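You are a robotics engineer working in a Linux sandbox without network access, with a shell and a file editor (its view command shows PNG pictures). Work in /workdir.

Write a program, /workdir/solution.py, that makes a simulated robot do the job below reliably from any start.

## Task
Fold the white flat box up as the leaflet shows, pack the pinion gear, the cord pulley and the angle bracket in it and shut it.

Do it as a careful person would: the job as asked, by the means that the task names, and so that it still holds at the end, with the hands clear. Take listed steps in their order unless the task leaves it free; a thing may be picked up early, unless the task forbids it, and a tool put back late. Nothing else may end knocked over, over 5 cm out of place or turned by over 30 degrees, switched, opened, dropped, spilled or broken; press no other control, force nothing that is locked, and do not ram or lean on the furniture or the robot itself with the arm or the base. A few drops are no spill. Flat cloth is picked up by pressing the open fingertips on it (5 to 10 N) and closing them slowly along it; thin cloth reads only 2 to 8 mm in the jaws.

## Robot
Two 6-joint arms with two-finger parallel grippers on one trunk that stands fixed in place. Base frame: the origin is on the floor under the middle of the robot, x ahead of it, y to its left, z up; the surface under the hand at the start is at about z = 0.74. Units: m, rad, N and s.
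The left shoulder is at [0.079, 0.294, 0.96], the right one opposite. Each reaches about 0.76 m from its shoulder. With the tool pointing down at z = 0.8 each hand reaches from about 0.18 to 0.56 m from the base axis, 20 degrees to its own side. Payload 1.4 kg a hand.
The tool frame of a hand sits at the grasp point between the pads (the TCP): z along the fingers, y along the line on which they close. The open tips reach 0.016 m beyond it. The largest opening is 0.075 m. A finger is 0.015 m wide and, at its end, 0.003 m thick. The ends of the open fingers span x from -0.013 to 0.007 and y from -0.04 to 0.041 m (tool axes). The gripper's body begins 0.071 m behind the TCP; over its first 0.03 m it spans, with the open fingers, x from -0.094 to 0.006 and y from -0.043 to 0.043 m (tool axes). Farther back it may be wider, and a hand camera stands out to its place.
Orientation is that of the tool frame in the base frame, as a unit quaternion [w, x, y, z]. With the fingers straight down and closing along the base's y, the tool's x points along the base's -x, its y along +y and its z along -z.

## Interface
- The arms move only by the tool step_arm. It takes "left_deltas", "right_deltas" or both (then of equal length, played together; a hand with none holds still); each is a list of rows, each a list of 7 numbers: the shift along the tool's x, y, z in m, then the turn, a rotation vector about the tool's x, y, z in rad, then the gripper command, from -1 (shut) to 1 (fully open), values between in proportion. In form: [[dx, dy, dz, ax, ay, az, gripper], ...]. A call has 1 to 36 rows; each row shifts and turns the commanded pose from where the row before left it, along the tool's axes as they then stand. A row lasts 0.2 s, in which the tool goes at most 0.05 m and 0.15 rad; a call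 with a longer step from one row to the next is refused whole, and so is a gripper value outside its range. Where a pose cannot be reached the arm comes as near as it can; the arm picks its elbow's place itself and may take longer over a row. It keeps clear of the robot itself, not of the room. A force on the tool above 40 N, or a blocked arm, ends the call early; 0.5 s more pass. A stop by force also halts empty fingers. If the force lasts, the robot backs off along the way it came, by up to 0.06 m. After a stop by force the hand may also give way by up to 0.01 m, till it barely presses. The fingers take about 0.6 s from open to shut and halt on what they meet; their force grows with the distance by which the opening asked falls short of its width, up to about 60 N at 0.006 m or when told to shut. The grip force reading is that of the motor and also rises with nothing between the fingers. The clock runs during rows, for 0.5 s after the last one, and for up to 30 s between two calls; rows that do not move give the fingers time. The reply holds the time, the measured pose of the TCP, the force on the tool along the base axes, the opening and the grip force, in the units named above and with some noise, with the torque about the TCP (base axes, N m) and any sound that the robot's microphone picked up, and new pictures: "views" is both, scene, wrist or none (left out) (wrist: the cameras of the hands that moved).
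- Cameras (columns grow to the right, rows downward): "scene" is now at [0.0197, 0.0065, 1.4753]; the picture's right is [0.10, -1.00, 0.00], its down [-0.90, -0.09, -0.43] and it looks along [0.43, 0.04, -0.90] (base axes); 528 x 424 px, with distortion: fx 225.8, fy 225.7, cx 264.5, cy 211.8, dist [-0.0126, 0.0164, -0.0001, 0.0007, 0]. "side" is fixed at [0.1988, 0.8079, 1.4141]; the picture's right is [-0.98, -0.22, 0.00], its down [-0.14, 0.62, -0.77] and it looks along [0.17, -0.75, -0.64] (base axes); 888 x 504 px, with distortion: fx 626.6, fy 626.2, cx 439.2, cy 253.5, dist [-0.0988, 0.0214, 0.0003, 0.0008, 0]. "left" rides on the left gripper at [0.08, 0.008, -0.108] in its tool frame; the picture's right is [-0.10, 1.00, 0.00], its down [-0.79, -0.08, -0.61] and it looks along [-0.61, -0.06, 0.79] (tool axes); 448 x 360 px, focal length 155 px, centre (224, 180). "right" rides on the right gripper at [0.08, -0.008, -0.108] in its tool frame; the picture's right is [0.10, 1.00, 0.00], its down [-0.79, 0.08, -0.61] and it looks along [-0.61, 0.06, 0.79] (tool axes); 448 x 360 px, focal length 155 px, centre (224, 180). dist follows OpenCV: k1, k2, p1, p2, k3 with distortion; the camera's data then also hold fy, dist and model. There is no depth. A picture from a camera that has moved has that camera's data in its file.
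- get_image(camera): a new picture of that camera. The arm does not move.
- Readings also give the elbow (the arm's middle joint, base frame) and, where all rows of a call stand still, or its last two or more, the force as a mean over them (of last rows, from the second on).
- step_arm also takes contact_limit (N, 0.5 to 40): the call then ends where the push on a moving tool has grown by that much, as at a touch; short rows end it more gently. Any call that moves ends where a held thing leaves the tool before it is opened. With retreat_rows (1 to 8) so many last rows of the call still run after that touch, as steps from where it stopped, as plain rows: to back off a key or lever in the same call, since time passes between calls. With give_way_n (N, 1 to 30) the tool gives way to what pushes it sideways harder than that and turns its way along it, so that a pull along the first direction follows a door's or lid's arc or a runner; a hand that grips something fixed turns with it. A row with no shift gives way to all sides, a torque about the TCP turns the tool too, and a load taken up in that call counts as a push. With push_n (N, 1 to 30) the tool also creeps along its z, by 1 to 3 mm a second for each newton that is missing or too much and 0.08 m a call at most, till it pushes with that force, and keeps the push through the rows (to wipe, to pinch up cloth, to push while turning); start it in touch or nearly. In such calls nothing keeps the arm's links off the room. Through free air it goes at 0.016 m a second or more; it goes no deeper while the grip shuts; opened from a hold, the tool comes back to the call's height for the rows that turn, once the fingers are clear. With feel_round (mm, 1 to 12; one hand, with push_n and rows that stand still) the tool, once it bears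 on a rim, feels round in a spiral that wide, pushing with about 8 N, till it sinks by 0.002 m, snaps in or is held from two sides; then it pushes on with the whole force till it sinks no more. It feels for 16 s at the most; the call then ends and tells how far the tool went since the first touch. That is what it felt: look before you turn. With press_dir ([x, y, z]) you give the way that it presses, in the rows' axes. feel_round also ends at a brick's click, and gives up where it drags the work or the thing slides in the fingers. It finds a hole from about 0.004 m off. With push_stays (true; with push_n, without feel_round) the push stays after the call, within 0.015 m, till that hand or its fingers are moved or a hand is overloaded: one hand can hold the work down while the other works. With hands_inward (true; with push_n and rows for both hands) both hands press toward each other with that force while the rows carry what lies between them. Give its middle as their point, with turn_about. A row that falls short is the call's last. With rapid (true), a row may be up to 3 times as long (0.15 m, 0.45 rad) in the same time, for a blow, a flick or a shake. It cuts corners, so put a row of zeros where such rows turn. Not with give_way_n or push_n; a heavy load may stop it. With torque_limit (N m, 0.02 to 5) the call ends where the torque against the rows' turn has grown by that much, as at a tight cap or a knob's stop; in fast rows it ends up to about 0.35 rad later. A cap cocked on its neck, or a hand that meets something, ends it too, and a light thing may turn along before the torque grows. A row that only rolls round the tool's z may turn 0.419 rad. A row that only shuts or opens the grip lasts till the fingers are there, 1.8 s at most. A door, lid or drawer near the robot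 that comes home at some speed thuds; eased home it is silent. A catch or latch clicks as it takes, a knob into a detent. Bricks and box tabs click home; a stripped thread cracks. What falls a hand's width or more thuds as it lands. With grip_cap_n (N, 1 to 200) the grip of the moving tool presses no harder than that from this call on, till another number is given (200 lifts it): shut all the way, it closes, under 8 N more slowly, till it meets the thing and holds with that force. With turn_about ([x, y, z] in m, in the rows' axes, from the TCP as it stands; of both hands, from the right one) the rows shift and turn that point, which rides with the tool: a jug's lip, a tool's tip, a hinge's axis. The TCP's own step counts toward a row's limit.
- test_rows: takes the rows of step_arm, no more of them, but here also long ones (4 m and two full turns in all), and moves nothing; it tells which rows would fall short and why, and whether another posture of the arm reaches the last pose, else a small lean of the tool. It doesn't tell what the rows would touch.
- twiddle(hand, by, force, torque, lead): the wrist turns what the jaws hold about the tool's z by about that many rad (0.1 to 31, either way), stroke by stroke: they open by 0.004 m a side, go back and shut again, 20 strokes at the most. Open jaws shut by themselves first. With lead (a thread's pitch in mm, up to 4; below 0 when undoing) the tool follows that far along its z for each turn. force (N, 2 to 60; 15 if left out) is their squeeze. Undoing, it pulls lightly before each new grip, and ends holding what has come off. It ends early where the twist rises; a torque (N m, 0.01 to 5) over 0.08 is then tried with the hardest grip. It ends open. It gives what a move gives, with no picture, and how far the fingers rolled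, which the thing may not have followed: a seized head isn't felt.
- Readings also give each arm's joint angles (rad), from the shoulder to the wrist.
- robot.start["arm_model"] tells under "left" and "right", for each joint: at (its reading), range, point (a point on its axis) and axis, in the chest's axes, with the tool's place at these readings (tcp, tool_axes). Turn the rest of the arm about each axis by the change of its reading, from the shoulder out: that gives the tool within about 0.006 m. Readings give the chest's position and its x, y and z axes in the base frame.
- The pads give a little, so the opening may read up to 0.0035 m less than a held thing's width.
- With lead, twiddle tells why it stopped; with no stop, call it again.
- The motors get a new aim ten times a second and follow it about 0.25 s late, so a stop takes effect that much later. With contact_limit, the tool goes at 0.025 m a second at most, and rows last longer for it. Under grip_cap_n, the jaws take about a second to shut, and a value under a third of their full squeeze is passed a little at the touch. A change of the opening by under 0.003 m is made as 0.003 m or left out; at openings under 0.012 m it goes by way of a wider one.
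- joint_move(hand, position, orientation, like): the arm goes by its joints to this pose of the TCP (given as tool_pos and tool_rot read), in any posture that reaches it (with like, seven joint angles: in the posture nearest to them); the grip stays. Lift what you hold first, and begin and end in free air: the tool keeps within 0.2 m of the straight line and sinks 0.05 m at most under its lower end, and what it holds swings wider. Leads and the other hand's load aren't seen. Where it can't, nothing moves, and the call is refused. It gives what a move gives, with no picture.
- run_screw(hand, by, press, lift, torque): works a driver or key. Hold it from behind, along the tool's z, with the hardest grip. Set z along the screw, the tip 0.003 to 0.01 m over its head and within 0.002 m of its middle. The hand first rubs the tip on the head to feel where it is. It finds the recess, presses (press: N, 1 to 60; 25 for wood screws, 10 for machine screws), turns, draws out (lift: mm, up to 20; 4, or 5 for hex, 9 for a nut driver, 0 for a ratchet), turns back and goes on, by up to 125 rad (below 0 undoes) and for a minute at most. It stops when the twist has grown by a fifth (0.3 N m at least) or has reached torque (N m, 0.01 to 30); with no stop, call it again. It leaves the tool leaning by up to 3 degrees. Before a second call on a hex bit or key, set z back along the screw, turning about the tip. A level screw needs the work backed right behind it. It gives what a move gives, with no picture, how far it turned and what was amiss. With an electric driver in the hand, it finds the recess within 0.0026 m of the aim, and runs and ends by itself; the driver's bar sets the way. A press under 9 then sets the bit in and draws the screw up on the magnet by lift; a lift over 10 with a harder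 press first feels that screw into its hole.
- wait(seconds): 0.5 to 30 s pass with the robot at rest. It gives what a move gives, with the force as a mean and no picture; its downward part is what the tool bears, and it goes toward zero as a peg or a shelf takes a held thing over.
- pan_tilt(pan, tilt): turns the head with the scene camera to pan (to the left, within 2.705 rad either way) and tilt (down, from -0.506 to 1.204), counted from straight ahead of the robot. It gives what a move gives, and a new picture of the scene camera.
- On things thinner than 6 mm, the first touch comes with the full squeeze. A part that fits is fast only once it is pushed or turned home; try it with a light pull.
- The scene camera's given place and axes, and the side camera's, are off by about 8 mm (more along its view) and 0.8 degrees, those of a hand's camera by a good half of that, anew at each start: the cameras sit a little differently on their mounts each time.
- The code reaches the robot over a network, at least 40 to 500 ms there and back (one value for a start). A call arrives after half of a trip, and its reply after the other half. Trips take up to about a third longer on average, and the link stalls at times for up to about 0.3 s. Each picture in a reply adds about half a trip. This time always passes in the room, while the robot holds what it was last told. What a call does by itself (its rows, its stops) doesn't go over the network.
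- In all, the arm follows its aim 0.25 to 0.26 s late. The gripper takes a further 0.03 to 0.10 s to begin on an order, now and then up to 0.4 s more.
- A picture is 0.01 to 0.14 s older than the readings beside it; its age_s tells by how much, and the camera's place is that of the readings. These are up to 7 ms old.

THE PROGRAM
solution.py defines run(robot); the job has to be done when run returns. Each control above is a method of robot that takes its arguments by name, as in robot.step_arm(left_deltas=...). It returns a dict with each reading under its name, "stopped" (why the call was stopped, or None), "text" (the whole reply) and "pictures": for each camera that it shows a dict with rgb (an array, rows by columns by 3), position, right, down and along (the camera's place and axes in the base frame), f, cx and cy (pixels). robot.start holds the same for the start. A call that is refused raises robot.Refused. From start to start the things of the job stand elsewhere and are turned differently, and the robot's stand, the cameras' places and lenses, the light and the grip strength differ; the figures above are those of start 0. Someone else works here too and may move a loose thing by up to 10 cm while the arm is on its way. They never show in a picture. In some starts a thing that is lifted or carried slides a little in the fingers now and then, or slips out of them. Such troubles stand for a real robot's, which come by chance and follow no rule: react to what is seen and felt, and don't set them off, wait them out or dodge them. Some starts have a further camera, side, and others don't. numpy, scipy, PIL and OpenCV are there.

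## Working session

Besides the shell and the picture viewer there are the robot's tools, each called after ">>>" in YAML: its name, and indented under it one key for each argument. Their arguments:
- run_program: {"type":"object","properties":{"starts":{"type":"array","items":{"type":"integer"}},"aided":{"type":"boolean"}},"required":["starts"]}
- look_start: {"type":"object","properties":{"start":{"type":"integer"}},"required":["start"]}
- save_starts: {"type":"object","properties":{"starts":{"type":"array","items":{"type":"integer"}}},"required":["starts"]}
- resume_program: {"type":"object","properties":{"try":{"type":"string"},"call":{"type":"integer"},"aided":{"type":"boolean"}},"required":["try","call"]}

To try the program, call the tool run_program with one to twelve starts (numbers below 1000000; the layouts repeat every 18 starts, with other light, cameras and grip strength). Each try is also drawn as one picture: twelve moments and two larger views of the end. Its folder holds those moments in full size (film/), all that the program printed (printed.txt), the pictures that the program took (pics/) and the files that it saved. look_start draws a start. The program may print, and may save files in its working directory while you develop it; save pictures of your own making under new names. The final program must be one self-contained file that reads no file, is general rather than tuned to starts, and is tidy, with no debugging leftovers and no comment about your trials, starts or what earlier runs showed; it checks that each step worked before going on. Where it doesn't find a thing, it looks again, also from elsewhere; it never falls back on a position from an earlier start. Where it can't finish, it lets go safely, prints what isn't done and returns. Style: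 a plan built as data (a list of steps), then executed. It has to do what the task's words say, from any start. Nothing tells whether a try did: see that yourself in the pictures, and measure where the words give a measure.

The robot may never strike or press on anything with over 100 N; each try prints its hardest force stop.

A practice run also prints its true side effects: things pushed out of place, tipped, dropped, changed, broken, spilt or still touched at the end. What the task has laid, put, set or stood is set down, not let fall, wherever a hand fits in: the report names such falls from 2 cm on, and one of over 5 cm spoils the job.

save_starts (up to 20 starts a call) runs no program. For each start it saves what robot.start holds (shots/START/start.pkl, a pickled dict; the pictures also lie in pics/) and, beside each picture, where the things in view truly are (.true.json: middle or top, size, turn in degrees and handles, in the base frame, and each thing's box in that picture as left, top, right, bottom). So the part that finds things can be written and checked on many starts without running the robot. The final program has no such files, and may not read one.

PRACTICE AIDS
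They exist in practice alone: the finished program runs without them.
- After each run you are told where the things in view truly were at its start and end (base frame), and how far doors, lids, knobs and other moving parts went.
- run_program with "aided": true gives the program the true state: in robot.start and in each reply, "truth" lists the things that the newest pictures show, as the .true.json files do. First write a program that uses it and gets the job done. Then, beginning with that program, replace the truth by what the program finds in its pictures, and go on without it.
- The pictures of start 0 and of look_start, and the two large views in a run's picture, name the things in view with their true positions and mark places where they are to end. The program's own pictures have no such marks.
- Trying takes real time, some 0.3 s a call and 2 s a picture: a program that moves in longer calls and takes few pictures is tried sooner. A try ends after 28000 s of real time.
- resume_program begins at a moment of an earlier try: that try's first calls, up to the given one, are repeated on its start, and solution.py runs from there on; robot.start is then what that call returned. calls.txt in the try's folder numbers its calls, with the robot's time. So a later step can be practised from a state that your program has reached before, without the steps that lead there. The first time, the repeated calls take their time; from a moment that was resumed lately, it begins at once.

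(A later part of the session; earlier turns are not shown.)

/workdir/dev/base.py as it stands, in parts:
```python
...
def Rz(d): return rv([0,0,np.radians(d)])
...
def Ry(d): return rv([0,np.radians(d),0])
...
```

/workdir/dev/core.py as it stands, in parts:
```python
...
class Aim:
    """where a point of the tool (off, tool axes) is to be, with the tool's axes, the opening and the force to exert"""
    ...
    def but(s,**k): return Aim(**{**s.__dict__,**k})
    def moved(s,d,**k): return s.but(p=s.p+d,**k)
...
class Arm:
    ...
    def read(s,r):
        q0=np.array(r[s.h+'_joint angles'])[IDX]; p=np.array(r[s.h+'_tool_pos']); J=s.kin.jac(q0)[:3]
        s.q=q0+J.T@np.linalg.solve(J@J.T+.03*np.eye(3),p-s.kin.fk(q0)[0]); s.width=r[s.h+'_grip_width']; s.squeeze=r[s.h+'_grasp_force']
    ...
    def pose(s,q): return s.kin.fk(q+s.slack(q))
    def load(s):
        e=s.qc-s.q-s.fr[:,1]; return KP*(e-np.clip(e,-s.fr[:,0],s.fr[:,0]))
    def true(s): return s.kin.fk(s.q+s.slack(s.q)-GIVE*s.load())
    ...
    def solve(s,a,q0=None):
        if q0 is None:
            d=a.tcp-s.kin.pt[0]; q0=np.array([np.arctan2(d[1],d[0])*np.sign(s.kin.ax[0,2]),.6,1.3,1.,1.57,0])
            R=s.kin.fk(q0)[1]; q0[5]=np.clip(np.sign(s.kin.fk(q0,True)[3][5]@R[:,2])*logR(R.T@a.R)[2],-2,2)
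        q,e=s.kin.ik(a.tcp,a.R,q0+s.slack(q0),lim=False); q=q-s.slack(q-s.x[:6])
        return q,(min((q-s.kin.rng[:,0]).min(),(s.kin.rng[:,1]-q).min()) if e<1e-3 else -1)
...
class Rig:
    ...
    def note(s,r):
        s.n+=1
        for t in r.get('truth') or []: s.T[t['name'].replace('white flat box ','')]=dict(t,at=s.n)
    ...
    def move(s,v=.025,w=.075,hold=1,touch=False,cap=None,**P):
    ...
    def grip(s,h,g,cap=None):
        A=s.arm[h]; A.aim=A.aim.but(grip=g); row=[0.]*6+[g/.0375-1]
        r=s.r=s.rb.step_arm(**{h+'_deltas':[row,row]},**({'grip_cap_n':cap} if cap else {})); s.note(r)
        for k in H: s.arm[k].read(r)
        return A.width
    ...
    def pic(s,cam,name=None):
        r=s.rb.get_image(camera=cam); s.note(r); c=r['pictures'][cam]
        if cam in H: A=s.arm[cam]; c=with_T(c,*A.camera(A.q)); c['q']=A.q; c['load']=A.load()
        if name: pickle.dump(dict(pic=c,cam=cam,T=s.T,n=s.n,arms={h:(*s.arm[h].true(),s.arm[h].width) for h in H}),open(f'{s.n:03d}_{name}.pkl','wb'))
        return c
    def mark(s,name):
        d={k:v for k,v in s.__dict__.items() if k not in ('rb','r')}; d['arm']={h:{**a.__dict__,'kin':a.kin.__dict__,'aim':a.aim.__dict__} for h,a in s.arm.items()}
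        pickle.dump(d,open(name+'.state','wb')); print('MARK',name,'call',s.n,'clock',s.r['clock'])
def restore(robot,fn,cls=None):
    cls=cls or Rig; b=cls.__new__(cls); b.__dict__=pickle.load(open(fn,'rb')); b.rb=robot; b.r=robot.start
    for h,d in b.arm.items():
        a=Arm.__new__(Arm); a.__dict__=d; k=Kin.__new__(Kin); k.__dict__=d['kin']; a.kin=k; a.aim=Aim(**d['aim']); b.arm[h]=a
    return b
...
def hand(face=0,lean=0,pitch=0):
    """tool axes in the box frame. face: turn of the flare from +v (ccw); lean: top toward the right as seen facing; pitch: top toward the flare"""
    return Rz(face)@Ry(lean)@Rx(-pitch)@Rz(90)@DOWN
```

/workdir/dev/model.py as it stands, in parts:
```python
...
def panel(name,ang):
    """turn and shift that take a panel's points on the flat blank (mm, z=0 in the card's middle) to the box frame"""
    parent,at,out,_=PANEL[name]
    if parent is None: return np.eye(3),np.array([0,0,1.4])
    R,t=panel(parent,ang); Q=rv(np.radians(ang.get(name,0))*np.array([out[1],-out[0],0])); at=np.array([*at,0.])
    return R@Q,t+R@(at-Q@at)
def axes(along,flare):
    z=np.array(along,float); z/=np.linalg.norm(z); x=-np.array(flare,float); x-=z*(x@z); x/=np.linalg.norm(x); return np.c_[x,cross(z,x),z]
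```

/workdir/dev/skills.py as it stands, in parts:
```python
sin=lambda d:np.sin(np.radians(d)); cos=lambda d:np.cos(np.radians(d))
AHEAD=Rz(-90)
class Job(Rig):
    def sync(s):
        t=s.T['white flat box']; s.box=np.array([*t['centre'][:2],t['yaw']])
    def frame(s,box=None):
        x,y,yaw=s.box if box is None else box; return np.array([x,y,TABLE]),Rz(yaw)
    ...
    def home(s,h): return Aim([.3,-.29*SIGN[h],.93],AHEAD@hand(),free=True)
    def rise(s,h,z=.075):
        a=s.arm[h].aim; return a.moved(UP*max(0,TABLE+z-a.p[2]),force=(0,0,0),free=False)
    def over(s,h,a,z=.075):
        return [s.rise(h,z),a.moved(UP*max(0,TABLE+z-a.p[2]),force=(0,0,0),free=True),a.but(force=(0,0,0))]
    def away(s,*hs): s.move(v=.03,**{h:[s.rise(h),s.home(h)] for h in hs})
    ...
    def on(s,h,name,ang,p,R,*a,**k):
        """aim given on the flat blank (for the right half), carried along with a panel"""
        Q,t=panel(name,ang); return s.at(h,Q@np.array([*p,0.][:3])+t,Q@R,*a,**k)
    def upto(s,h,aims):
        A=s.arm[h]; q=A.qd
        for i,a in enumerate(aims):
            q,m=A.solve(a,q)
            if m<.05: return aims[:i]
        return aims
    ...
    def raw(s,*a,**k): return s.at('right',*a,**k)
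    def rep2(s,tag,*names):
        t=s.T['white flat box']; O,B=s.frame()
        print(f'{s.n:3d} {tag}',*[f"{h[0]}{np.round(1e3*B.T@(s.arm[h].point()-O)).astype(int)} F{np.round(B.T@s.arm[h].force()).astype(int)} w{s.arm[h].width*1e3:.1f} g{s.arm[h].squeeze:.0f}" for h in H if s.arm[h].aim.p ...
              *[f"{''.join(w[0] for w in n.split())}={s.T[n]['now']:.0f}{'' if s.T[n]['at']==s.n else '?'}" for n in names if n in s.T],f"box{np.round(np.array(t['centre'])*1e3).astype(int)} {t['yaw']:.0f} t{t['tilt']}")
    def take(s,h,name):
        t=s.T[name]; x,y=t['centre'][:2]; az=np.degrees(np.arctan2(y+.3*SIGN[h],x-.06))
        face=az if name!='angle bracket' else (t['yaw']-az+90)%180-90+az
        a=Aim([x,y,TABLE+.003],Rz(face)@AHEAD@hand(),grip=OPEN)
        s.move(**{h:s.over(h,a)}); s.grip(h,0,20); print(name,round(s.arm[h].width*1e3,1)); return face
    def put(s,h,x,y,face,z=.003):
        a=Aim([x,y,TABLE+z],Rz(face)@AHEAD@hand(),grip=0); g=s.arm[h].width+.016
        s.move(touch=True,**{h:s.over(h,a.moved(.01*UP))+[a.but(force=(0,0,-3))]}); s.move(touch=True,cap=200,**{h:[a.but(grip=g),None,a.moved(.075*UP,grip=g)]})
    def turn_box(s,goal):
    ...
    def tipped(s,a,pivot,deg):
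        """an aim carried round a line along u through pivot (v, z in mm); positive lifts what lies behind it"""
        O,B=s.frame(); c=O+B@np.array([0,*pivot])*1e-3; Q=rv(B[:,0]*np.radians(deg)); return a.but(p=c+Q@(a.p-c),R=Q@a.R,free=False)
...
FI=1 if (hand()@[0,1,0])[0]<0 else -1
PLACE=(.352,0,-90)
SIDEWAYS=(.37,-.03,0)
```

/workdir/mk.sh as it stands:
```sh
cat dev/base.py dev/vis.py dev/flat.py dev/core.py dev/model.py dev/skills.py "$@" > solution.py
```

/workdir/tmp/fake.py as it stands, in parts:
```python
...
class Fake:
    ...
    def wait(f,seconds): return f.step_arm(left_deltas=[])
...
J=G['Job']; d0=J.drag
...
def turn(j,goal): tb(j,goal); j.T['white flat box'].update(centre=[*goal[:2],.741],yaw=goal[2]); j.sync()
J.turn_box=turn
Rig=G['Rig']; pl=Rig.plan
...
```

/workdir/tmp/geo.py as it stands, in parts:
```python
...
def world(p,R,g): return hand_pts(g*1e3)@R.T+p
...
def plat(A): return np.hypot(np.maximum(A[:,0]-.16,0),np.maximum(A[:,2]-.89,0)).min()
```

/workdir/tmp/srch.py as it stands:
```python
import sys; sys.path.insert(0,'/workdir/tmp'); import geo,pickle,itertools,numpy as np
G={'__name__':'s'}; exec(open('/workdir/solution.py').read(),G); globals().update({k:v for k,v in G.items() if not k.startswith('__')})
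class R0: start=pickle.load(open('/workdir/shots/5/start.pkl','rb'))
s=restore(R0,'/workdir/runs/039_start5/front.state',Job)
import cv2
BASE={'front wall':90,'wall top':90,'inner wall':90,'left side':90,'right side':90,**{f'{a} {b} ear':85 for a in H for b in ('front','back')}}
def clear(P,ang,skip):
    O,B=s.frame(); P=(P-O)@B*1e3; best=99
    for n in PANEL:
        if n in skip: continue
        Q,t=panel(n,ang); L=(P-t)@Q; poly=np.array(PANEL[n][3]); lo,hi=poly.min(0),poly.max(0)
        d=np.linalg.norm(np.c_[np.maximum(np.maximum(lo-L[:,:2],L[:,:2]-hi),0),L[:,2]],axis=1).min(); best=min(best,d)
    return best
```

```bash
cd /workdir && cat >> tmp/srch.py <<'E'
def best(A,a,q):
    if q is not None: return A.solve(a,q)
    d=a.tcp-a.R[:,2]*.19-A.kin.pt[0]; az=np.arctan2(d[1],d[0])*np.sign(A.kin.ax[0,2])
    return max((A.solve(a,np.array([az,.6,1.3,j3,1.57,j5])) for j3 in (.7,) for j5 in (-1.5,0,1.5)),key=lambda r:r[1])
def track(h,n,p,R,seq,other=None,tilt=0):
    A=s.arm[h]; q=None; st=''
    for e,f,*more in seq:
        b=min(e,55+(e-55)*.4) if not more else more[0]; ang={**BASE,'back wall':b,'lid':e-b,n:f}; Q,t=panel(n,ang)
        a=s.raw(Q@[*p,0]+t,Q@R,0,0); q,m=best(A,a,q); P=geo.world(*A.pose(q),.003)
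        c=('%d'%np.argmin(np.minimum(q-A.kin.rng[:,0],A.kin.rng[:,1]-q)) if m>-1 else 'r') if m<.08 else 'p' if geo.plat(P)<.03 else 't' if P[:,2].min()<.745 else 'b' if clear(P,ang,[n])<2.5 else 'h' if other is not None and geo.gap(P,other)<.04 else '.'
        if c in 'r012345': q=None
        st+=c
    return st
E
cat > tmp/s1.py <<'E'
exec(open('/workdir/tmp/srch.py').read())
for yaw,x,y in itertools.product((-45,-30,-15,0),(.34,.38),(-.05,)):
    s.box=np.array((x,y,yaw)); A=s.arm['right']; q,m=A.solve(s.raw((0,-59,18),hand(-90),0,.009)); other=geo.world(*A.pose(q),.009); print(yaw,x,y,'R',round(m,2),round(geo.plat(other),3))
    for k,n in ((1,'right lid wing'),(-1,'left lid wing')):
        out=[]
        for beta,e in itertools.product((10,18),(45,60,75)):
            R=axes([-k*sin(beta),-cos(beta),0],[k*cos(beta),-sin(beta),0]); out.append(f'b{beta}e{e}:'+track('left',n,(k*100,190),R,[(e,f) for f in range(0,111,22)],other))
        print('  ',n[0],*out)
    out=[]
    for beta in (40,50,65,90):
        R=axes([cos(beta),-sin(beta),0],[sin(beta),cos(beta),0]); out.append(f'b{beta}:'+track('left','lid flap',(55,232),R,[(18,0),(35,0),(60,0),(90,0,90)],other)+'/'+track('left','lid flap',(55,232),R,[(55-f/7,f) for f in (0,50,100,115,130,140)],other))
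    print('   f',*out)
E
python3 tmp/s1.py
```

```text
-45 0.34 -0.05 R 0.7 0.056
   r b10e45:rrrrrr b10e60:rrrrr5 b10e75:rrrrrh b18e45:rrrrr5 b18e60:rrrrr5 b18e75:rrrrrh
   l b10e45:555553 b10e60:5r55.. b10e75:5555.. b18e45:55555. b18e60:5r55.. b18e75:555..h
   f b40:..../...hbb b50:..../..hhhh b65:rr../..hhhh b90:rrrr/rrrrrr
-45 0.38 -0.05 R 0.76 0.096
   r b10e45:rrrrrr b10e60:rrrrrr b10e75:rrrrrr b18e45:rrrrrr b18e60:rrrrrr b18e75:rrrrr3
   l b10e45:555553 b10e60:5r55.. b10e75:5555.. b18e45:555553 b18e60:5r55.. b18e75:5555.h
   f b40:..../...hbb b50:r.../..hhhh b65:rrr./r.hhhh b90:rrrr/rrrrrr
-30 0.34 -0.05 R 0.99 0.056
   r b10e45:rrrr35 b10e60:rrrr3. b10e75:rrrrrh b18e45:rrrr3. b18e60:rrrr3. b18e75:rrrrrh
   l b10e45:5555.. b10e60:555... b10e75:555... b18e45:5555.. b18e60:r55... b18e75:55...h
   f b40:..../...hbb b50:..../..hhhh b65:..../..hhh4 b90:rrrr/rrrrrr
-30 0.38 -0.05 R 0.93 0.096
   r b10e45:rrrrr5 b10e60:rrrrr. b10e75:rrrrr3 b18e45:rrrrr. b18e60:rrrrr. b18e75:rrrrrh
   l b10e45:5r55.. b10e60:555... b10e75:r55... b18e45:5555.. b18e60:555... b18e75:555..h
   f b40:..../...hbb b50:..../..hhhh b65:r.../..hhhh b90:rrrr/rrrrrr
-15 0.34 -0.05 R 0.97 0.065
   r b10e45:rr3... b10e60:rrr... b10e75:rrrrhh b18e45:rrr... b18e60:rrrr.. b18e75:rrrr3h
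   l b10e45:555... b10e60:55.... b10e75:55.... b18e45:55p... b18e60:55.... b18e75:5pp..h
   f b40:..../...hbb b50:..../..hhh4 b65:..../..hh3r b90:3..r/..rrrr
-15 0.38 -0.05 R 0.88 0.105
   r b10e45:rrrr.. b10e60:rrrr.. b10e75:rrrrrh b18e45:rrrr.. b18e60:rrrr3. b18e75:rrrrrh
   l b10e45:r55... b10e60:55.... b10e75:55.... b18e45:555... b18e60:55.... b18e75:55...h
   f b40:..../...hbb b50:..../..hhhh b65:..../..hh3r b90:r3.r/.rrrrr
0 0.34 -0.05 R 0.92 0.082
   r b10e45:...... b10e60:...... b10e75:333hhh b18e45:...... b18e60:333... b18e75:rrrrhh
   l b10e45:5pp... b10e60:5pp... b10e75:5pp... b18e45:2pp... b18e60:5pp... b18e75:ppp..h
   f b40:3.../...hb3 b50:3.../..hh33 b65:..../..h33r b90:...3/..rrrr
0 0.38 -0.05 R 0.83 0.122
   r b10e45:...... b10e60:33.... b10e75:rrrrhh b18e45:rr3... b18e60:rrr3.. b18e75:rrrrrh
   l b10e45:5p.... b10e60:5p.... b10e75:5..... b18e45:5pp... b18e60:5p.... b18e75:5p...h
   f b40:3.../...hb4 b50:..../..hh33 b65:..../..33rr b90:...r/..rrrr
```

```bash
cd /workdir && cat > tmp/s1.py <<'E'
exec(open('/workdir/tmp/srch.py').read())
for yaw,x,y in ((15,.38,-.05),(15,.41,-.05),(30,.41,-.05),(30,.44,-.03),(0,.41,-.0),(-90,.32,0),(-90,.35,0),(-90,.38,0)):
    s.box=np.array((x,y,yaw)); print(yaw,x,y)
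    for k,n in ((1,'right lid wing'),(-1,'left lid wing')):
        out=[]
        for h,fl,beta,e in itertools.product(H,(1,-1),(10,20,45,60,75),(45,60,75,90)):
            if fl<0 and beta<40 or yaw==-90 and (h=='left' or k<0): continue
            R=axes([-k*sin(beta),-cos(beta),0],fl*np.array([k*cos(beta),-sin(beta),0])); t=track(h,n,(k*100,190),R,[(e,f) for f in range(0,111,22)])
            if t.count('.')>=5: out.append(f'{h[0]}{fl}b{beta}e{e}:'+t)
        print('  ',n[0],*out)
    out=[]
    for h,beta,side,fl,(e0,e1) in itertools.product(H,(25,40,55,70,90),(1,-1),(1,-1),((55,35),(55,55),(90,55))):
        if yaw==-90 and h=='left' or beta==90 and side<0: continue
        R=axes([side*cos(beta),-sin(beta),0],fl*np.array([side*sin(beta),cos(beta),0]))
        for u in (-55,55):
            t=track(h,'lid flap',(u,232),R,[(e0+(e1-e0)*f/130,f) for f in (0,50,100,115,130)])
            if t[:4]=='....': out.append(f'{h[0]}{fl}b{beta*side}u{u}e{e0}-{e1}:'+t)
    print('   f',*out)
E
python3 tmp/s1.py
```

```text
15 0.38 -0.05
   r l1b10e45:...... l1b10e60:...... l1b10e75:..3... l1b20e45:...... l1b20e60:......
   l
   f r1b40u55e55-35:....b r1b55u55e90-55:....3 r1b70u55e90-55:....3 r1b90u-55e90-55:....3
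15 0.41 -0.05
   r l1b10e45:...... l1b10e60:...... l1b20e45:......
   l l1b10e75:p.....
   f l1b40u55e55-35:....3 r1b40u55e55-35:....b r1b40u55e55-55:....3 r1b55u55e90-55:....3 r1b70u55e90-55:....3 r1b90u-55e90-55:....3
30 0.41 -0.05
   r l1b10e45:...... l1b10e60:...... l1b10e75:...... l1b20e45:...... l1b20e60:......
   l l1b10e75:p.....
   f r1b40u55e55-35:....b r1b40u55e55-55:....3 r1b55u55e55-35:..... r1b55u55e55-55:....3 r1b55u55e90-55:....3 r1b70u-55e55-35:..... r1b70u-55e55-55:....3 r1b70u-55e90-55:....3 r1b70u55e90-55:....3 r1b90u-55e90-55:....4
30 0.44 -0.03
   r l1b10e45:...... l1b10e60:...... l1b10e75:...... l1b20e45:...... l1b20e60:......
   l l1b10e75:...... l1b20e75:p.....
   f r1b40u55e55-35:....b r1b40u55e55-55:....3 r1b40u55e90-55:....3 r1b55u55e90-55:....3 r1b70u-55e90-55:....3 r1b70u55e90-55:....3 r1b90u-55e90-55:....4
0 0.41 -0.0
   r
   l l1b10e75:5..... l1b10e90:5..... l1b20e75:5.....
   f l1b40u55e55-35:....b l1b40u55e55-55:....3 l1b55u-55e55-35:....3 l1b55u55e55-35:..... r1b40u55e90-55:....3 r1b55u55e90-55:....3 r1b70u-55e90-55:....3
-90 0.32 0
   r r-1b45e60:3..... r-1b45e75:...... r-1b45e90:...... r-1b60e45:r..... r-1b60e60:...... r-1b60e75:...... r-1b60e90:...... r-1b75e45:3..... r-1b75e60:...... r-1b75e75:...... r-1b75e90:......
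   l
   f r1b-25u55e55-35:....3 r1b-70u-55e90-55:....3 r-1b90u55e90-55:....3
-90 0.35 0
   r r-1b45e60:r..... r-1b45e75:...... r-1b45e90:...... r-1b60e45:r..... r-1b60e60:...... r-1b60e75:...... r-1b60e90:...... r-1b75e45:r..... r-1b75e60:...... r-1b75e75:...... r-1b75e90:......
   l
   f r1b-55u-55e90-55:....3 r1b-70u-55e90-55:....3 r-1b90u55e90-55:....3
-90 0.38 0
   r r-1b45e60:r..... r-1b45e75:...... r-1b45e90:...... r-1b60e60:r..... r-1b60e75:...... r-1b60e90:...... r-1b75e45:r..... r-1b75e60:...... r-1b75e75:...... r-1b75e90:......
   l
   f r1b-55u-55e90-55:....3
```

```bash
cd /workdir
python3 - <<'E'
import json,glob,cv2,numpy as np
for s in (5,9,0):
    for t in json.load(open(f'shots/{s}/pics/000_scene.true.json'))['things']:
        if 'white' not in t['name']: print(s,t)
T=[]
for s in range(18):
  for cam in ('right','left'):
    try: J=json.load(open(f'shots/{s}/pics/000_{cam}.true.json'))
    except: continue
    im=cv2.imread(f'shots/{s}/pics/000_{cam}.png')
    for t in J['things']:
        if t['name'] in('angle bracket','cord pulley','pinion gear'):
            k=[k for k in t if 'box' in k or 'pixel' in k][0]; l,tp,r,b=t[k]; c=((l+r)/2,(tp+b)/2)
            if 15<c[0]<430 and 15<c[1]<345: T.append((t['name'],cv2.resize(cv2.getRectSubPix(im,(56,56),c),(168,168),interpolation=cv2.INTER_CUBIC)))
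T=[i for n,i in T if n=='angle bracket'][:16]+[i for n,i in T if n=='cord pulley'][:4]+[i for n,i in T if n=='pinion gear'][:4]
T+=[T[0]*0]*(24-len(T)); cv2.imwrite('tmp/a.png',np.vstack([np.hstack(T[i:i+8]) for i in (0,8,16)]))
E
```

```text
5 {'name': 'pinion gear', 'centre': [0.318, 0.199, 0.751], 'size': [0.041, 0.041, 0.022], 'yaw': 121.0, 'tilt': 0, 'foot_top_z': [0.74, 0.762], 'box': [206, 198, 218, 209]}
5 {'name': 'cord pulley', 'centre': [0.202, -0.224, 0.75], 'size': [0.038, 0.038, 0.02], 'yaw': 76.0, 'tilt': 0, 'foot_top_z': [0.74, 0.76], 'box': [327, 230, 339, 239]}
5 {'name': 'angle bracket', 'centre': [0.3, -0.235, 0.751], 'size': [0.042, 0.028, 0.022], 'yaw': 76.0, 'tilt': 0, 'foot_top_z': [0.74, 0.762], 'box': [327, 205, 341, 214]}
9 {'name': 'pinion gear', 'centre': [0.405, 0.187, 0.751], 'size': [0.041, 0.041, 0.022], 'yaw': -20.0, 'tilt': 0, 'foot_top_z': [0.74, 0.762], 'box': [180, 213, 192, 222]}
9 {'name': 'cord pulley', 'centre': [0.406, -0.218, 0.75], 'size': [0.038, 0.038, 0.02], 'yaw': -96.0, 'tilt': 0, 'foot_top_z': [0.74, 0.76], 'box': [288, 190, 298, 201]}
9 {'name': 'angle bracket', 'centre': [0.34, -0.349, 0.751], 'size': [0.042, 0.028, 0.022], 'yaw': -107.0, 'tilt': 0, 'foot_top_z': [0.74, 0.762], 'box': [326, 199, 337, 209]}
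0 {'name': 'pinion gear', 'centre': [0.246, 0.295, 0.751], 'size': [0.041, 0.041, 0.022], 'yaw': 155.0, 'tilt': 0, 'foot_top_z': [0.74, 0.762], 'box': [178, 228, 192, 241]}
0 {'name': 'cord pulley', 'centre': [0.327, -0.13, 0.75], 'size': [0.038, 0.038, 0.02], 'yaw': 113.0, 'tilt': 0, 'foot_top_z': [0.74, 0.76], 'box': [308, 217, 320, 230]}
0 {'name': 'angle bracket', 'centre': [0.496, -0.062, 0.751], 'size': [0.042, 0.028, 0.022], 'yaw': 154.0, 'tilt': 0, 'foot_top_z': [0.74, 0.762]}Traceback (most recent call last):
  File "<stdin>", line 13, in <module>
IndexError: list index out of range
```

View /workdir/tmp/a.png

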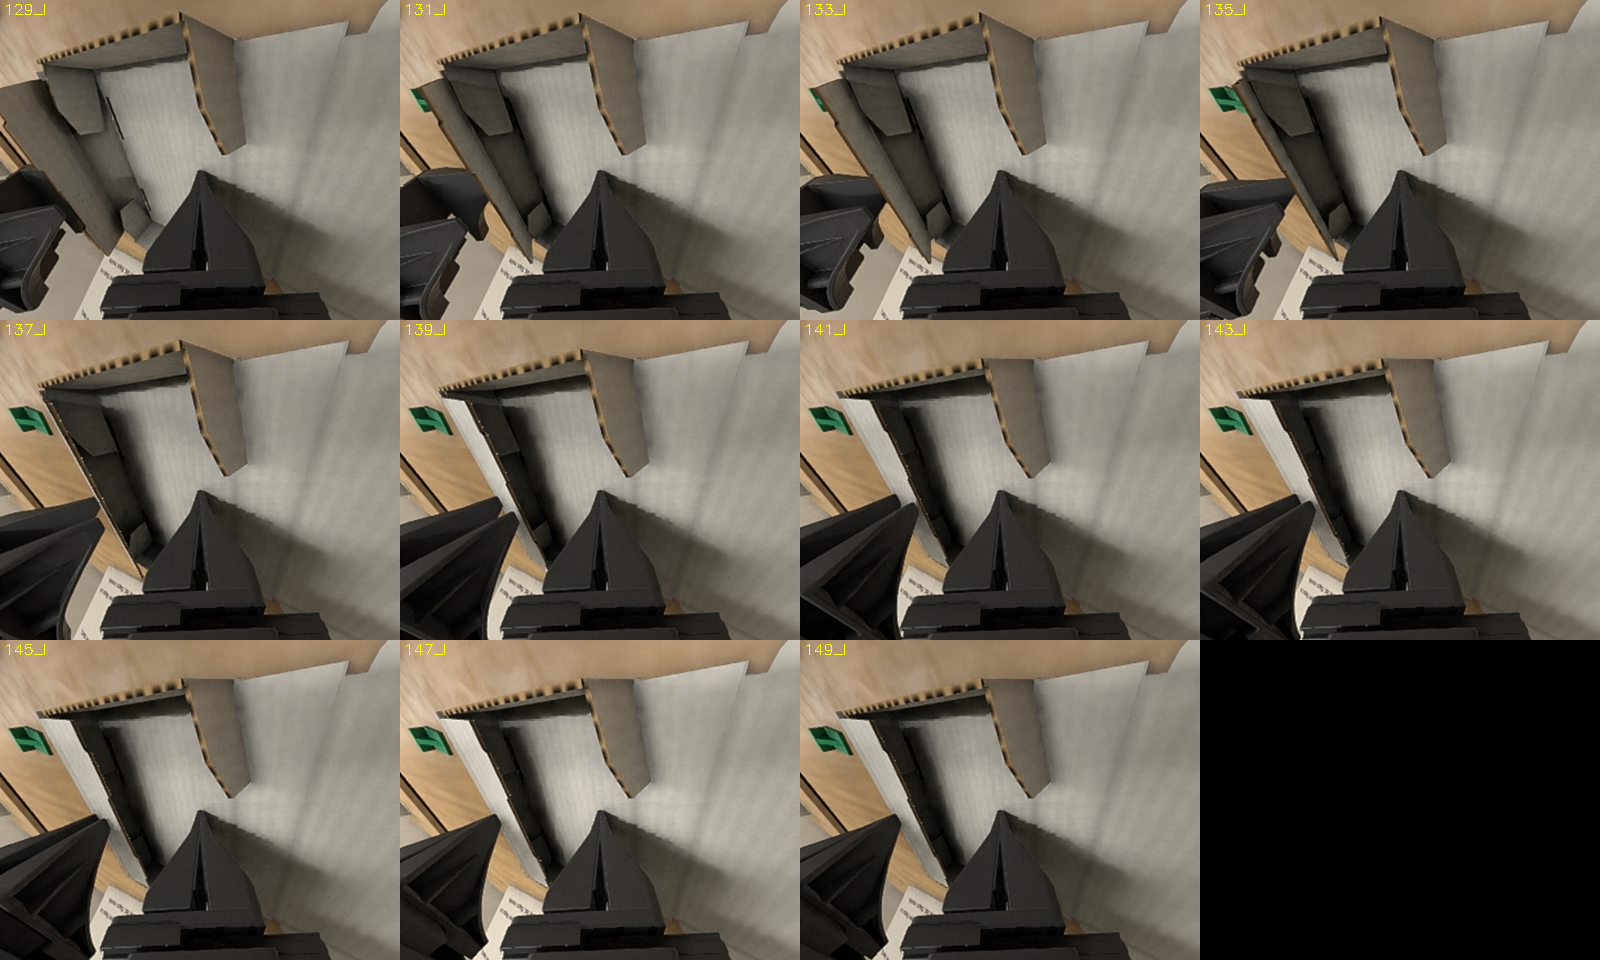

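```bash
cd /workdir && python3 - <<'E'
s=open('dev/skills.py').read()
j=s.index("FI=1 if")
new='''    def seat(s):
        h='right'; a=s.raw((0,-59,41),hand(0),grip=0)
        s.move(touch=True,**{h:s.over(h,a.moved(.006*UP),.08)+[a.but(force=(0,0,-22))]}); s.pic(h,'r'); s.rep2('seated','front wall','wall top','inner wall'); s.move(touch=True,**{h:s.rise(h,.09)}); s.pic(h,'r'); s.rep2('free','front wall','wall top','inner wall'); s.sync()
    def pack(s,h,name,u,face):
        t=s.T[name]; x,y=t['centre'][:2]; az=np.degrees(np.arctan2(y+.3*SIGN[h],x-.06))
        s.move(**{h:[s.rise(h,.09),Aim([x,y,TABLE+.05],Rz(az)@AHEAD@hand(),grip=OPEN,free=True)]}); s.pic(h,'p'); s.take(h,name); s.move(**{h:s.rise(h,.07)}); s.pic(h,'p')
        O,B=s.frame(); p=O+B@[u*1e-3,.005,0]; s.put(h,p[0],p[1],face+s.box[2],.006); s.pic(h,'p'); print(name,s.T[name]['centre'],np.round(p,3))
    def lid(s,e,f=0,b=None):
        b=min(e,55+(e-55)*.4) if b is None else b; return {'back wall':b,'lid':e-b,'lid flap':f}
    def raise_back(s):
        h,o='left','right'; N=('back wall','lid','lid flap'); be=52; R=axes([cos(be),-sin(be),0],[sin(be),cos(be),0]); B=s.frame()[1]
        def flap(ang,g=0,back=0,f=0):
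            Q,t=panel('lid flap',ang); return s.raw(Q@(np.array([45,231,0])-back*R[:,2])+t,Q@R,0,g,f*Q[:,2])
        front=lambda g,z=18,N=0:s.raw((0,-59,z),hand(-90),0,g,(0,0,-N)); tilt=lambda a,t=17:s.tipped(a,(-64,0),t)
        s.move(**{o:s.over(o,front(.03),.07)}); s.move(touch=True,hold=2,**{o:[front(.018),front(0),None]}); s.rep2('front pinched')
        s.move(touch=True,w=.05,**{o:tilt(front(0,18,5)),h:[s.rise(h,.11),tilt(flap(s.lid(-1),.05,50)).but(free=True)]}); s.pic(h,'l'); s.rep2('tilted',*N)
        s.move(**{h:tilt(flap(s.lid(-1),.05))}); s.move(touch=True,hold=2,**{h:[tilt(flap(s.lid(-1),.02)),tilt(flap(s.lid(-1))),None]}); s.pic(h,'l'); s.rep2('flap pinched',*N)
        s.move(touch=True,**{o:front(0,18,10),h:flap(s.lid(25),f=1)}); s.rep2('level',*N)
        s.move(touch=True,v=.03,hold=5,**{h:[flap(s.lid(e,0,min(e,90)),f=1.3) for e in (45,60,75,90,100)]}); s.pic(h,'l'); s.rep2('up',*N)
        s.move(touch=True,v=.03,**{h:[flap(s.lid(e),f=.5) for e in (80,60)]}); s.move(touch=True,**{o:[front(0),front(.03),None,front(.03,70),s.home(o)]}); s.rep2('alone',*N); s.mark('up')
        way=s.upto(h,[flap(s.lid(58-f*.17,f),f=0) for f in (20,45,70,95,115,120,125,130,135)]); print('to',len(way))
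        s.move(touch=True,w=.12,**{h:way}); s.rep2('flap',*N); s.note(s.rb.wait(seconds=8)); s.pic('scene','c'); s.rep2('held',*N)
        s.move(touch=True,w=.12,**{h:[flap(s.lid(45,100)),flap(s.lid(52,80)),flap(s.lid(52,80),.03),None,flap(s.lid(52,80),.03,40)]}); s.pic(h,'l'); s.rep2('rest',*N); s.sync()
'''
s=s[:j]+new+s[j:]
open('dev/skills.py','w').write(s)
E
cat > tmp/e2.py <<'E'
def run(robot):
    s=restore(robot,'/workdir/runs/039_start5/front.state',Job); s.sync(); s.seat()
    s.pack('right','cord pulley',-2,0); s.pack('right','angle bracket',46,90); s.away('right'); s.pack('left','pinion gear',-48,0); s.away('left'); s.pic('scene','c'); s.sync(); s.mark('packed')
    s.raise_back(); s.away('left'); s.pic('scene','c'); s.rep2('end','back wall','lid','lid flap'); s.sync(); s.mark('flap')
E
sh mk.sh tmp/e2.py && python3 tmp/fake.py 5 2>&1 | tail -30
```

```text
tight at call 161 hands/platform/table/commanded [226.  15.  86. 226.] pack 489
tight at call 163 hands/platform/table/commanded [394.   0.  39. 394.] take 413
tight at call 165 hands/platform/table/commanded [395.   0.  61. 395.] pack 489
tight at call 167 hands/platform/table/commanded [216.  20.  42. 216.] put 416
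tight at call 199 hands/platform/table/commanded [  7. 104.  53.   4.] raise_back 502
tight at call 201 hands/platform/table/commanded [ 25. 107.  53.  20.] raise_back 503
to 9
fake ok 93 s
```

```bash
cd /workdir && cat > tmp/s1.py <<'E'
exec(open('/workdir/tmp/srch.py').read())
def Rh(u=10,p=25):
    A=s.arm['right']; q,m=A.solve(s.raw((u,-59,22),hand(-90,0,p),0,.009)); return geo.world(*A.pose(q),.009),m
for yaw,x,y in itertools.product((0,12,25),(.39,.42),(-.05,-.01)):
    s.box=np.array((x,y,yaw)); other,m=Rh(); txt=f'{yaw} {x} {y} R{m:.2f}/{Rh(0,0)[1]:.2f}'
    for k,n in ((1,'right lid wing'),(-1,'left lid wing')):
        txt+=' |'
        for beta,e in ((10,45),(10,55),(20,50)) if k>0 else ((10,45),(10,60),(20,50),(10,75)):
            R=axes([-k*sin(beta),-cos(beta),0],[k*cos(beta),-sin(beta),0]); txt+=' '+track('left',n,(k*100,190),R,[(e,f) for f in (0,15,30,45,80,105)],other)
    be=52; R=axes([cos(be),-sin(be),0],[sin(be),cos(be),0])
    print(txt,'| f',track('left','lid flap',(45,231),R,[(17,0),(60,0),(90,0,90),(100,0,90)],other),track('left','lid flap',(45,231),R,[(58-f*.17,f) for f in (0,100,115,130)]))
E
python3 tmp/s1.py
```

```text
0 0.39 -0.05 R0.02/0.80 | ...... 333... rrrr.. | 55p... 55.... 5pp... 5..... | f ...h ...3
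0 0.39 -0.01 R-1.00/0.74 | 3..... 333... rrrr.. | 555... 55.... 55p... 5..... | f .... ....
0 0.42 -0.05 R-1.00/0.71 | rrr... rrrr.. rrrr.. | 55.... 55.... 55.... 5..... | f .... ...3
0 0.42 -0.01 R-1.00/0.65 | rrr3.. rrrr.. rrrr.. | 555... 55.... 55.... 55.... | f .... ....
12 0.39 -0.05 R-1.00/0.75 | ...... ...... ...... | 2ppp.. ppp... pppp.. pp.... | f 3... ..33
12 0.39 -0.01 R-1.00/0.69 | ...... ...... ...... | 5ppp.. ppp... 2ppp.. pp.... | f 3... ..33
12 0.42 -0.05 R-1.00/0.66 | ...... ...... 333... | 5pp... pp.... ppp... ...... | f 3... ..3r
12 0.42 -0.01 R-1.00/0.59 | ...... ...... 333... | 5pp... 5p.... 5pp... 5..... | f 3... ..33
25 0.39 -0.05 R-1.00/0.71 | ...... ...... ...... | pppppp ppp... pppp.. pp.... | f r... .33r
25 0.39 -0.01 R-1.00/0.63 | ...... ...... ...... | 2ppppp ppp... pppp.. pp.... | f 3... .333
25 0.42 -0.05 R-1.00/0.61 | ...... ...... ...... | pppp.. pp.... ppp... p..... | f 3..h .33r
25 0.42 -0.01 R-1.00/0.52 | ...... ...... ...... | pppp.. pp.... ppp... p..... | f 3..h .333
```

```bash
cd /workdir
python3 - <<'E'
s=open('dev/skills.py').read()
i=s.index("    def pack(s"); j=s.index("FI=1 if")
new='''    def pack(s,h,name,u,face):
        t=s.T[name]; x,y=t['centre'][:2]; f=face if name!='angle bracket' else (t['yaw']-face+90)%180-90+face; a=Aim([x,y,TABLE+.003],Rz(f)@AHEAD@hand(),grip=OPEN)
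        s.move(**{h:[s.rise(h,.09),a.moved(.05*UP,free=True)]}); s.pic(h,'p'); s.move(**{h:a}); print(name,s.grip(h,0,20)); s.move(**{h:s.rise(h,.07)}); s.pic(h,'p')
        O,B=s.frame(); p=O+B@[u*1e-3,.005,0]; s.put(h,p[0],p[1],face,.006); s.pic(h,'p'); print(name,s.T[name]['centre'],np.round(p,3))
    def lid(s,e,**more):
        b=max(0,min(e-9,89)) if e>95 or not s.raised else min(e,55+(e-55)*.7); return {'back wall':b,'lid':e-b,**{k.replace('_',' '):v for k,v in more.items()}}
    raised=False
    def grab(s,h,g,u=106,v=-5,N=0): return s.on(h,'right side',{'right side':90},(u,v),axes((-cos(20),sin(20),0),(0,1,0)),0,g,(0,0,-N))
    def clamp(s,h):
        s.move(**{h:[s.rise(h,.09),s.grab(h,.026,150).but(free=True),s.grab(h,.026)]}); s.move(touch=True,hold=2,**{h:[s.grab(h,.012),s.grab(h,0),None]})
    def unclamp(s,h): s.move(touch=True,**{h:[s.grab(h,0),s.grab(h,.022),None,s.grab(h,.022,160),s.home(h)]})
    def raise_back(s):
        h,o='right','left'; N=('back wall','lid','right lid wing'); s.raised=False
        def spade(e,f=0,out=0,down=0):
            t=np.clip((e-10)/70,0,1); be=95-25*t; ang=s.lid(e); Q,p=panel('lid',ang); R=Q@Ry(-30)@axes((-sin(be),-cos(be),0),(-cos(be),sin(be),0))
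            return s.raw(Q@[111+out,152+32*t,-down]+p,R,grip=.034,force=f*Q[:,2],off=TIP+[0,-.017,-.017])
        s.clamp(o); low=lambda out:spade(0,0,out,-15)
        s.move(touch=True,w=.05,**{o:s.tipped(s.grab(o,0,N=4),(-64,0),9),h:s.over(h,low(35),.06)}); s.pic(h,'r'); s.rep2('tilted',*N)
        s.move(touch=True,**{h:low(0)}); s.move(touch=True,**{o:s.grab(o,0,N=10),h:spade(22,1.5)}); s.pic(h,'r'); s.rep2('level',*N)
        for part in ((40,60),(80,95,108)):
            s.move(touch=True,hold=3,**{h:[spade(e,2.3) for e in part]}); s.pic(h,'r'); s.rep2(f'up{part[-1]}',*N)
        s.raised=True; s.mark('up'); s.fold_wing(h,100,25)
    def wing(s,h,e,w,g=0,back=0):
        R=axes((-sin(70),-cos(70),0),(-cos(70),sin(70),0)); return s.on(h,'right lid wing',s.lid(e,right_lid_wing=w),np.array([93,180,0])-back*R[:,2],R,0,g)
    def fold_wing(s,h,e,w):
        N=('back wall','lid',h+' lid wing')
        s.move(touch=True,hold=2,**{h:[s.wing(h,e,w,.03),s.wing(h,e,w,.012),s.wing(h,e,w),None]}); s.rep2('wing pinched',*N)
        s.move(touch=True,w=.12,hold=3,**{h:[s.wing(h,a,b) for a,b in (((e+95)/2,55),(95,85),(90,112))]}); s.rep2('wing turned',*N)
        s.move(touch=True,w=.12,**{h:[s.wing(h,80,85),s.wing(h,68,62),s.wing(h,68,62,.03),None,s.wing(h,68,62,.03,45)]}); s.pic(h,h[0]); s.rep2('wing rest',*N); s.sync()
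    def rest(s): return s.T['back wall']['now']+s.T['lid']['now']
    def left_wing(s):
        h='left'; e=s.rest(); s.clamp('right'); s.move(**{h:[s.rise(h,.15),s.wing(h,e,20,.045,50).but(free=True)]}); s.pic(h,'l'); s.move(**{h:s.wing(h,e,20,.045)}); s.fold_wing(h,e,25)
    def flap(s):
        h='right'; N=('back wall','lid','lid flap'); be=65; R=axes([-cos(be),-sin(be),0],[-sin(be),cos(be),0]); e=s.rest()
        at=lambda e,f,g=0,back=0:s.on(h,'lid flap',s.lid(e,lid_flap=f),np.array([-40,227,0])-back*R[:,2],R,0,g)
        f0=next(f for f in range(0,61,5) if min(s.arm[h].solve(at(e,f,0,b))[1] for b in (0,35))>.08); print('to',f0)
        s.move(**{h:[s.rise(h,.2),at(e,f0,.05,35).but(free=True)]}); s.pic(h,'r'); s.move(**{h:at(e,f0,.05)}); s.move(touch=True,hold=2,**{h:[at(e,f0,.015),at(e,f0),None]}); s.rep2('flap pinched',*N)
        s.unclamp('left'); way=s.upto(h,[at(e+(40-e)*f/130,f) for f in (60,80,100,115,120,125,130,135)]); print('to',len(way))
        s.move(touch=True,w=.12,**{h:way}); s.note(s.rb.wait(seconds=8)); s.pic('scene','c'); s.rep2('held',*N)
        s.move(touch=True,w=.12,**{h:[at(55,100),at(68,78),at(68,78,.03),None,at(68,78,.03,40)]}); s.pic(h,'r'); s.rep2('rest',*N); s.sync()
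'''
s=s[:i]+new+s[j:]
s=s.replace("PLACE=(.352,0,-90)","PLACE=(.352,0,-90); FACING=(.36,0,-90)")
open('dev/skills.py','w').write(s)
s=open('tmp/fake.py').read()
s=s.replace("J.turn_box=turn","J.turn_box=turn; J.rest=lambda j:62")
open('tmp/fake.py','w').write(s)
E
cat > tmp/e2.py <<'E'
def run(robot):
    s=restore(robot,'/workdir/runs/039_start5/front.state',Job); s.sync(); s.seat(); s.turn_box(FACING)
    s.pack('right','cord pulley',0,90); s.pack('right','angle bracket',48,90); s.away('right'); s.pack('left','pinion gear',-48,-90); s.pic('scene','c'); s.sync(); s.mark('packed')
    s.raise_back(); s.mark('wing'); s.flap(); s.mark('flap'); s.left_wing(); s.mark('wings')
E
sh mk.sh tmp/e2.py && python3 tmp/fake.py 5 2>&1 | tail -30
```

```text
tight at call 166 hands/platform/table/commanded [284.   0.  89. 284.] pack 489
tight at call 168 hands/platform/table/commanded [397.   0.  39. 397.] pack 489
tight at call 170 hands/platform/table/commanded [387.   0.  61. 387.] pack 489
tight at call 172 hands/platform/table/commanded [168.  13.  42. 168.] put 416
tight at call 199 hands/platform/table/commanded [199.  35.  15. 199.] raise_back 505
Traceback (most recent call last):
  File "/workdir/tmp/fake.py", line 51, in <module>
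    G['LEAST']=0; G["run"](fk); print('fake ok',round(fk.t),'s')
                  ~~~~~~~~^^^^
  File "<string>", line 533, in run
  File "<string>", line 507, in raise_back
  File "<string>", line 216, in move
  File "/workdir/tmp/fake.py", line 36, in plan
    out=pl(j,P,v,w); m=[9,9,9,9]
  File "<string>", line 211, in plan
sol.Trouble: right hand cannot reach [ 0.3972 -0.111   0.8588] [ 0.3484  0.4545  2.8424 -1.5625  0.9535 -0.4196] -0.026585493712118158
```

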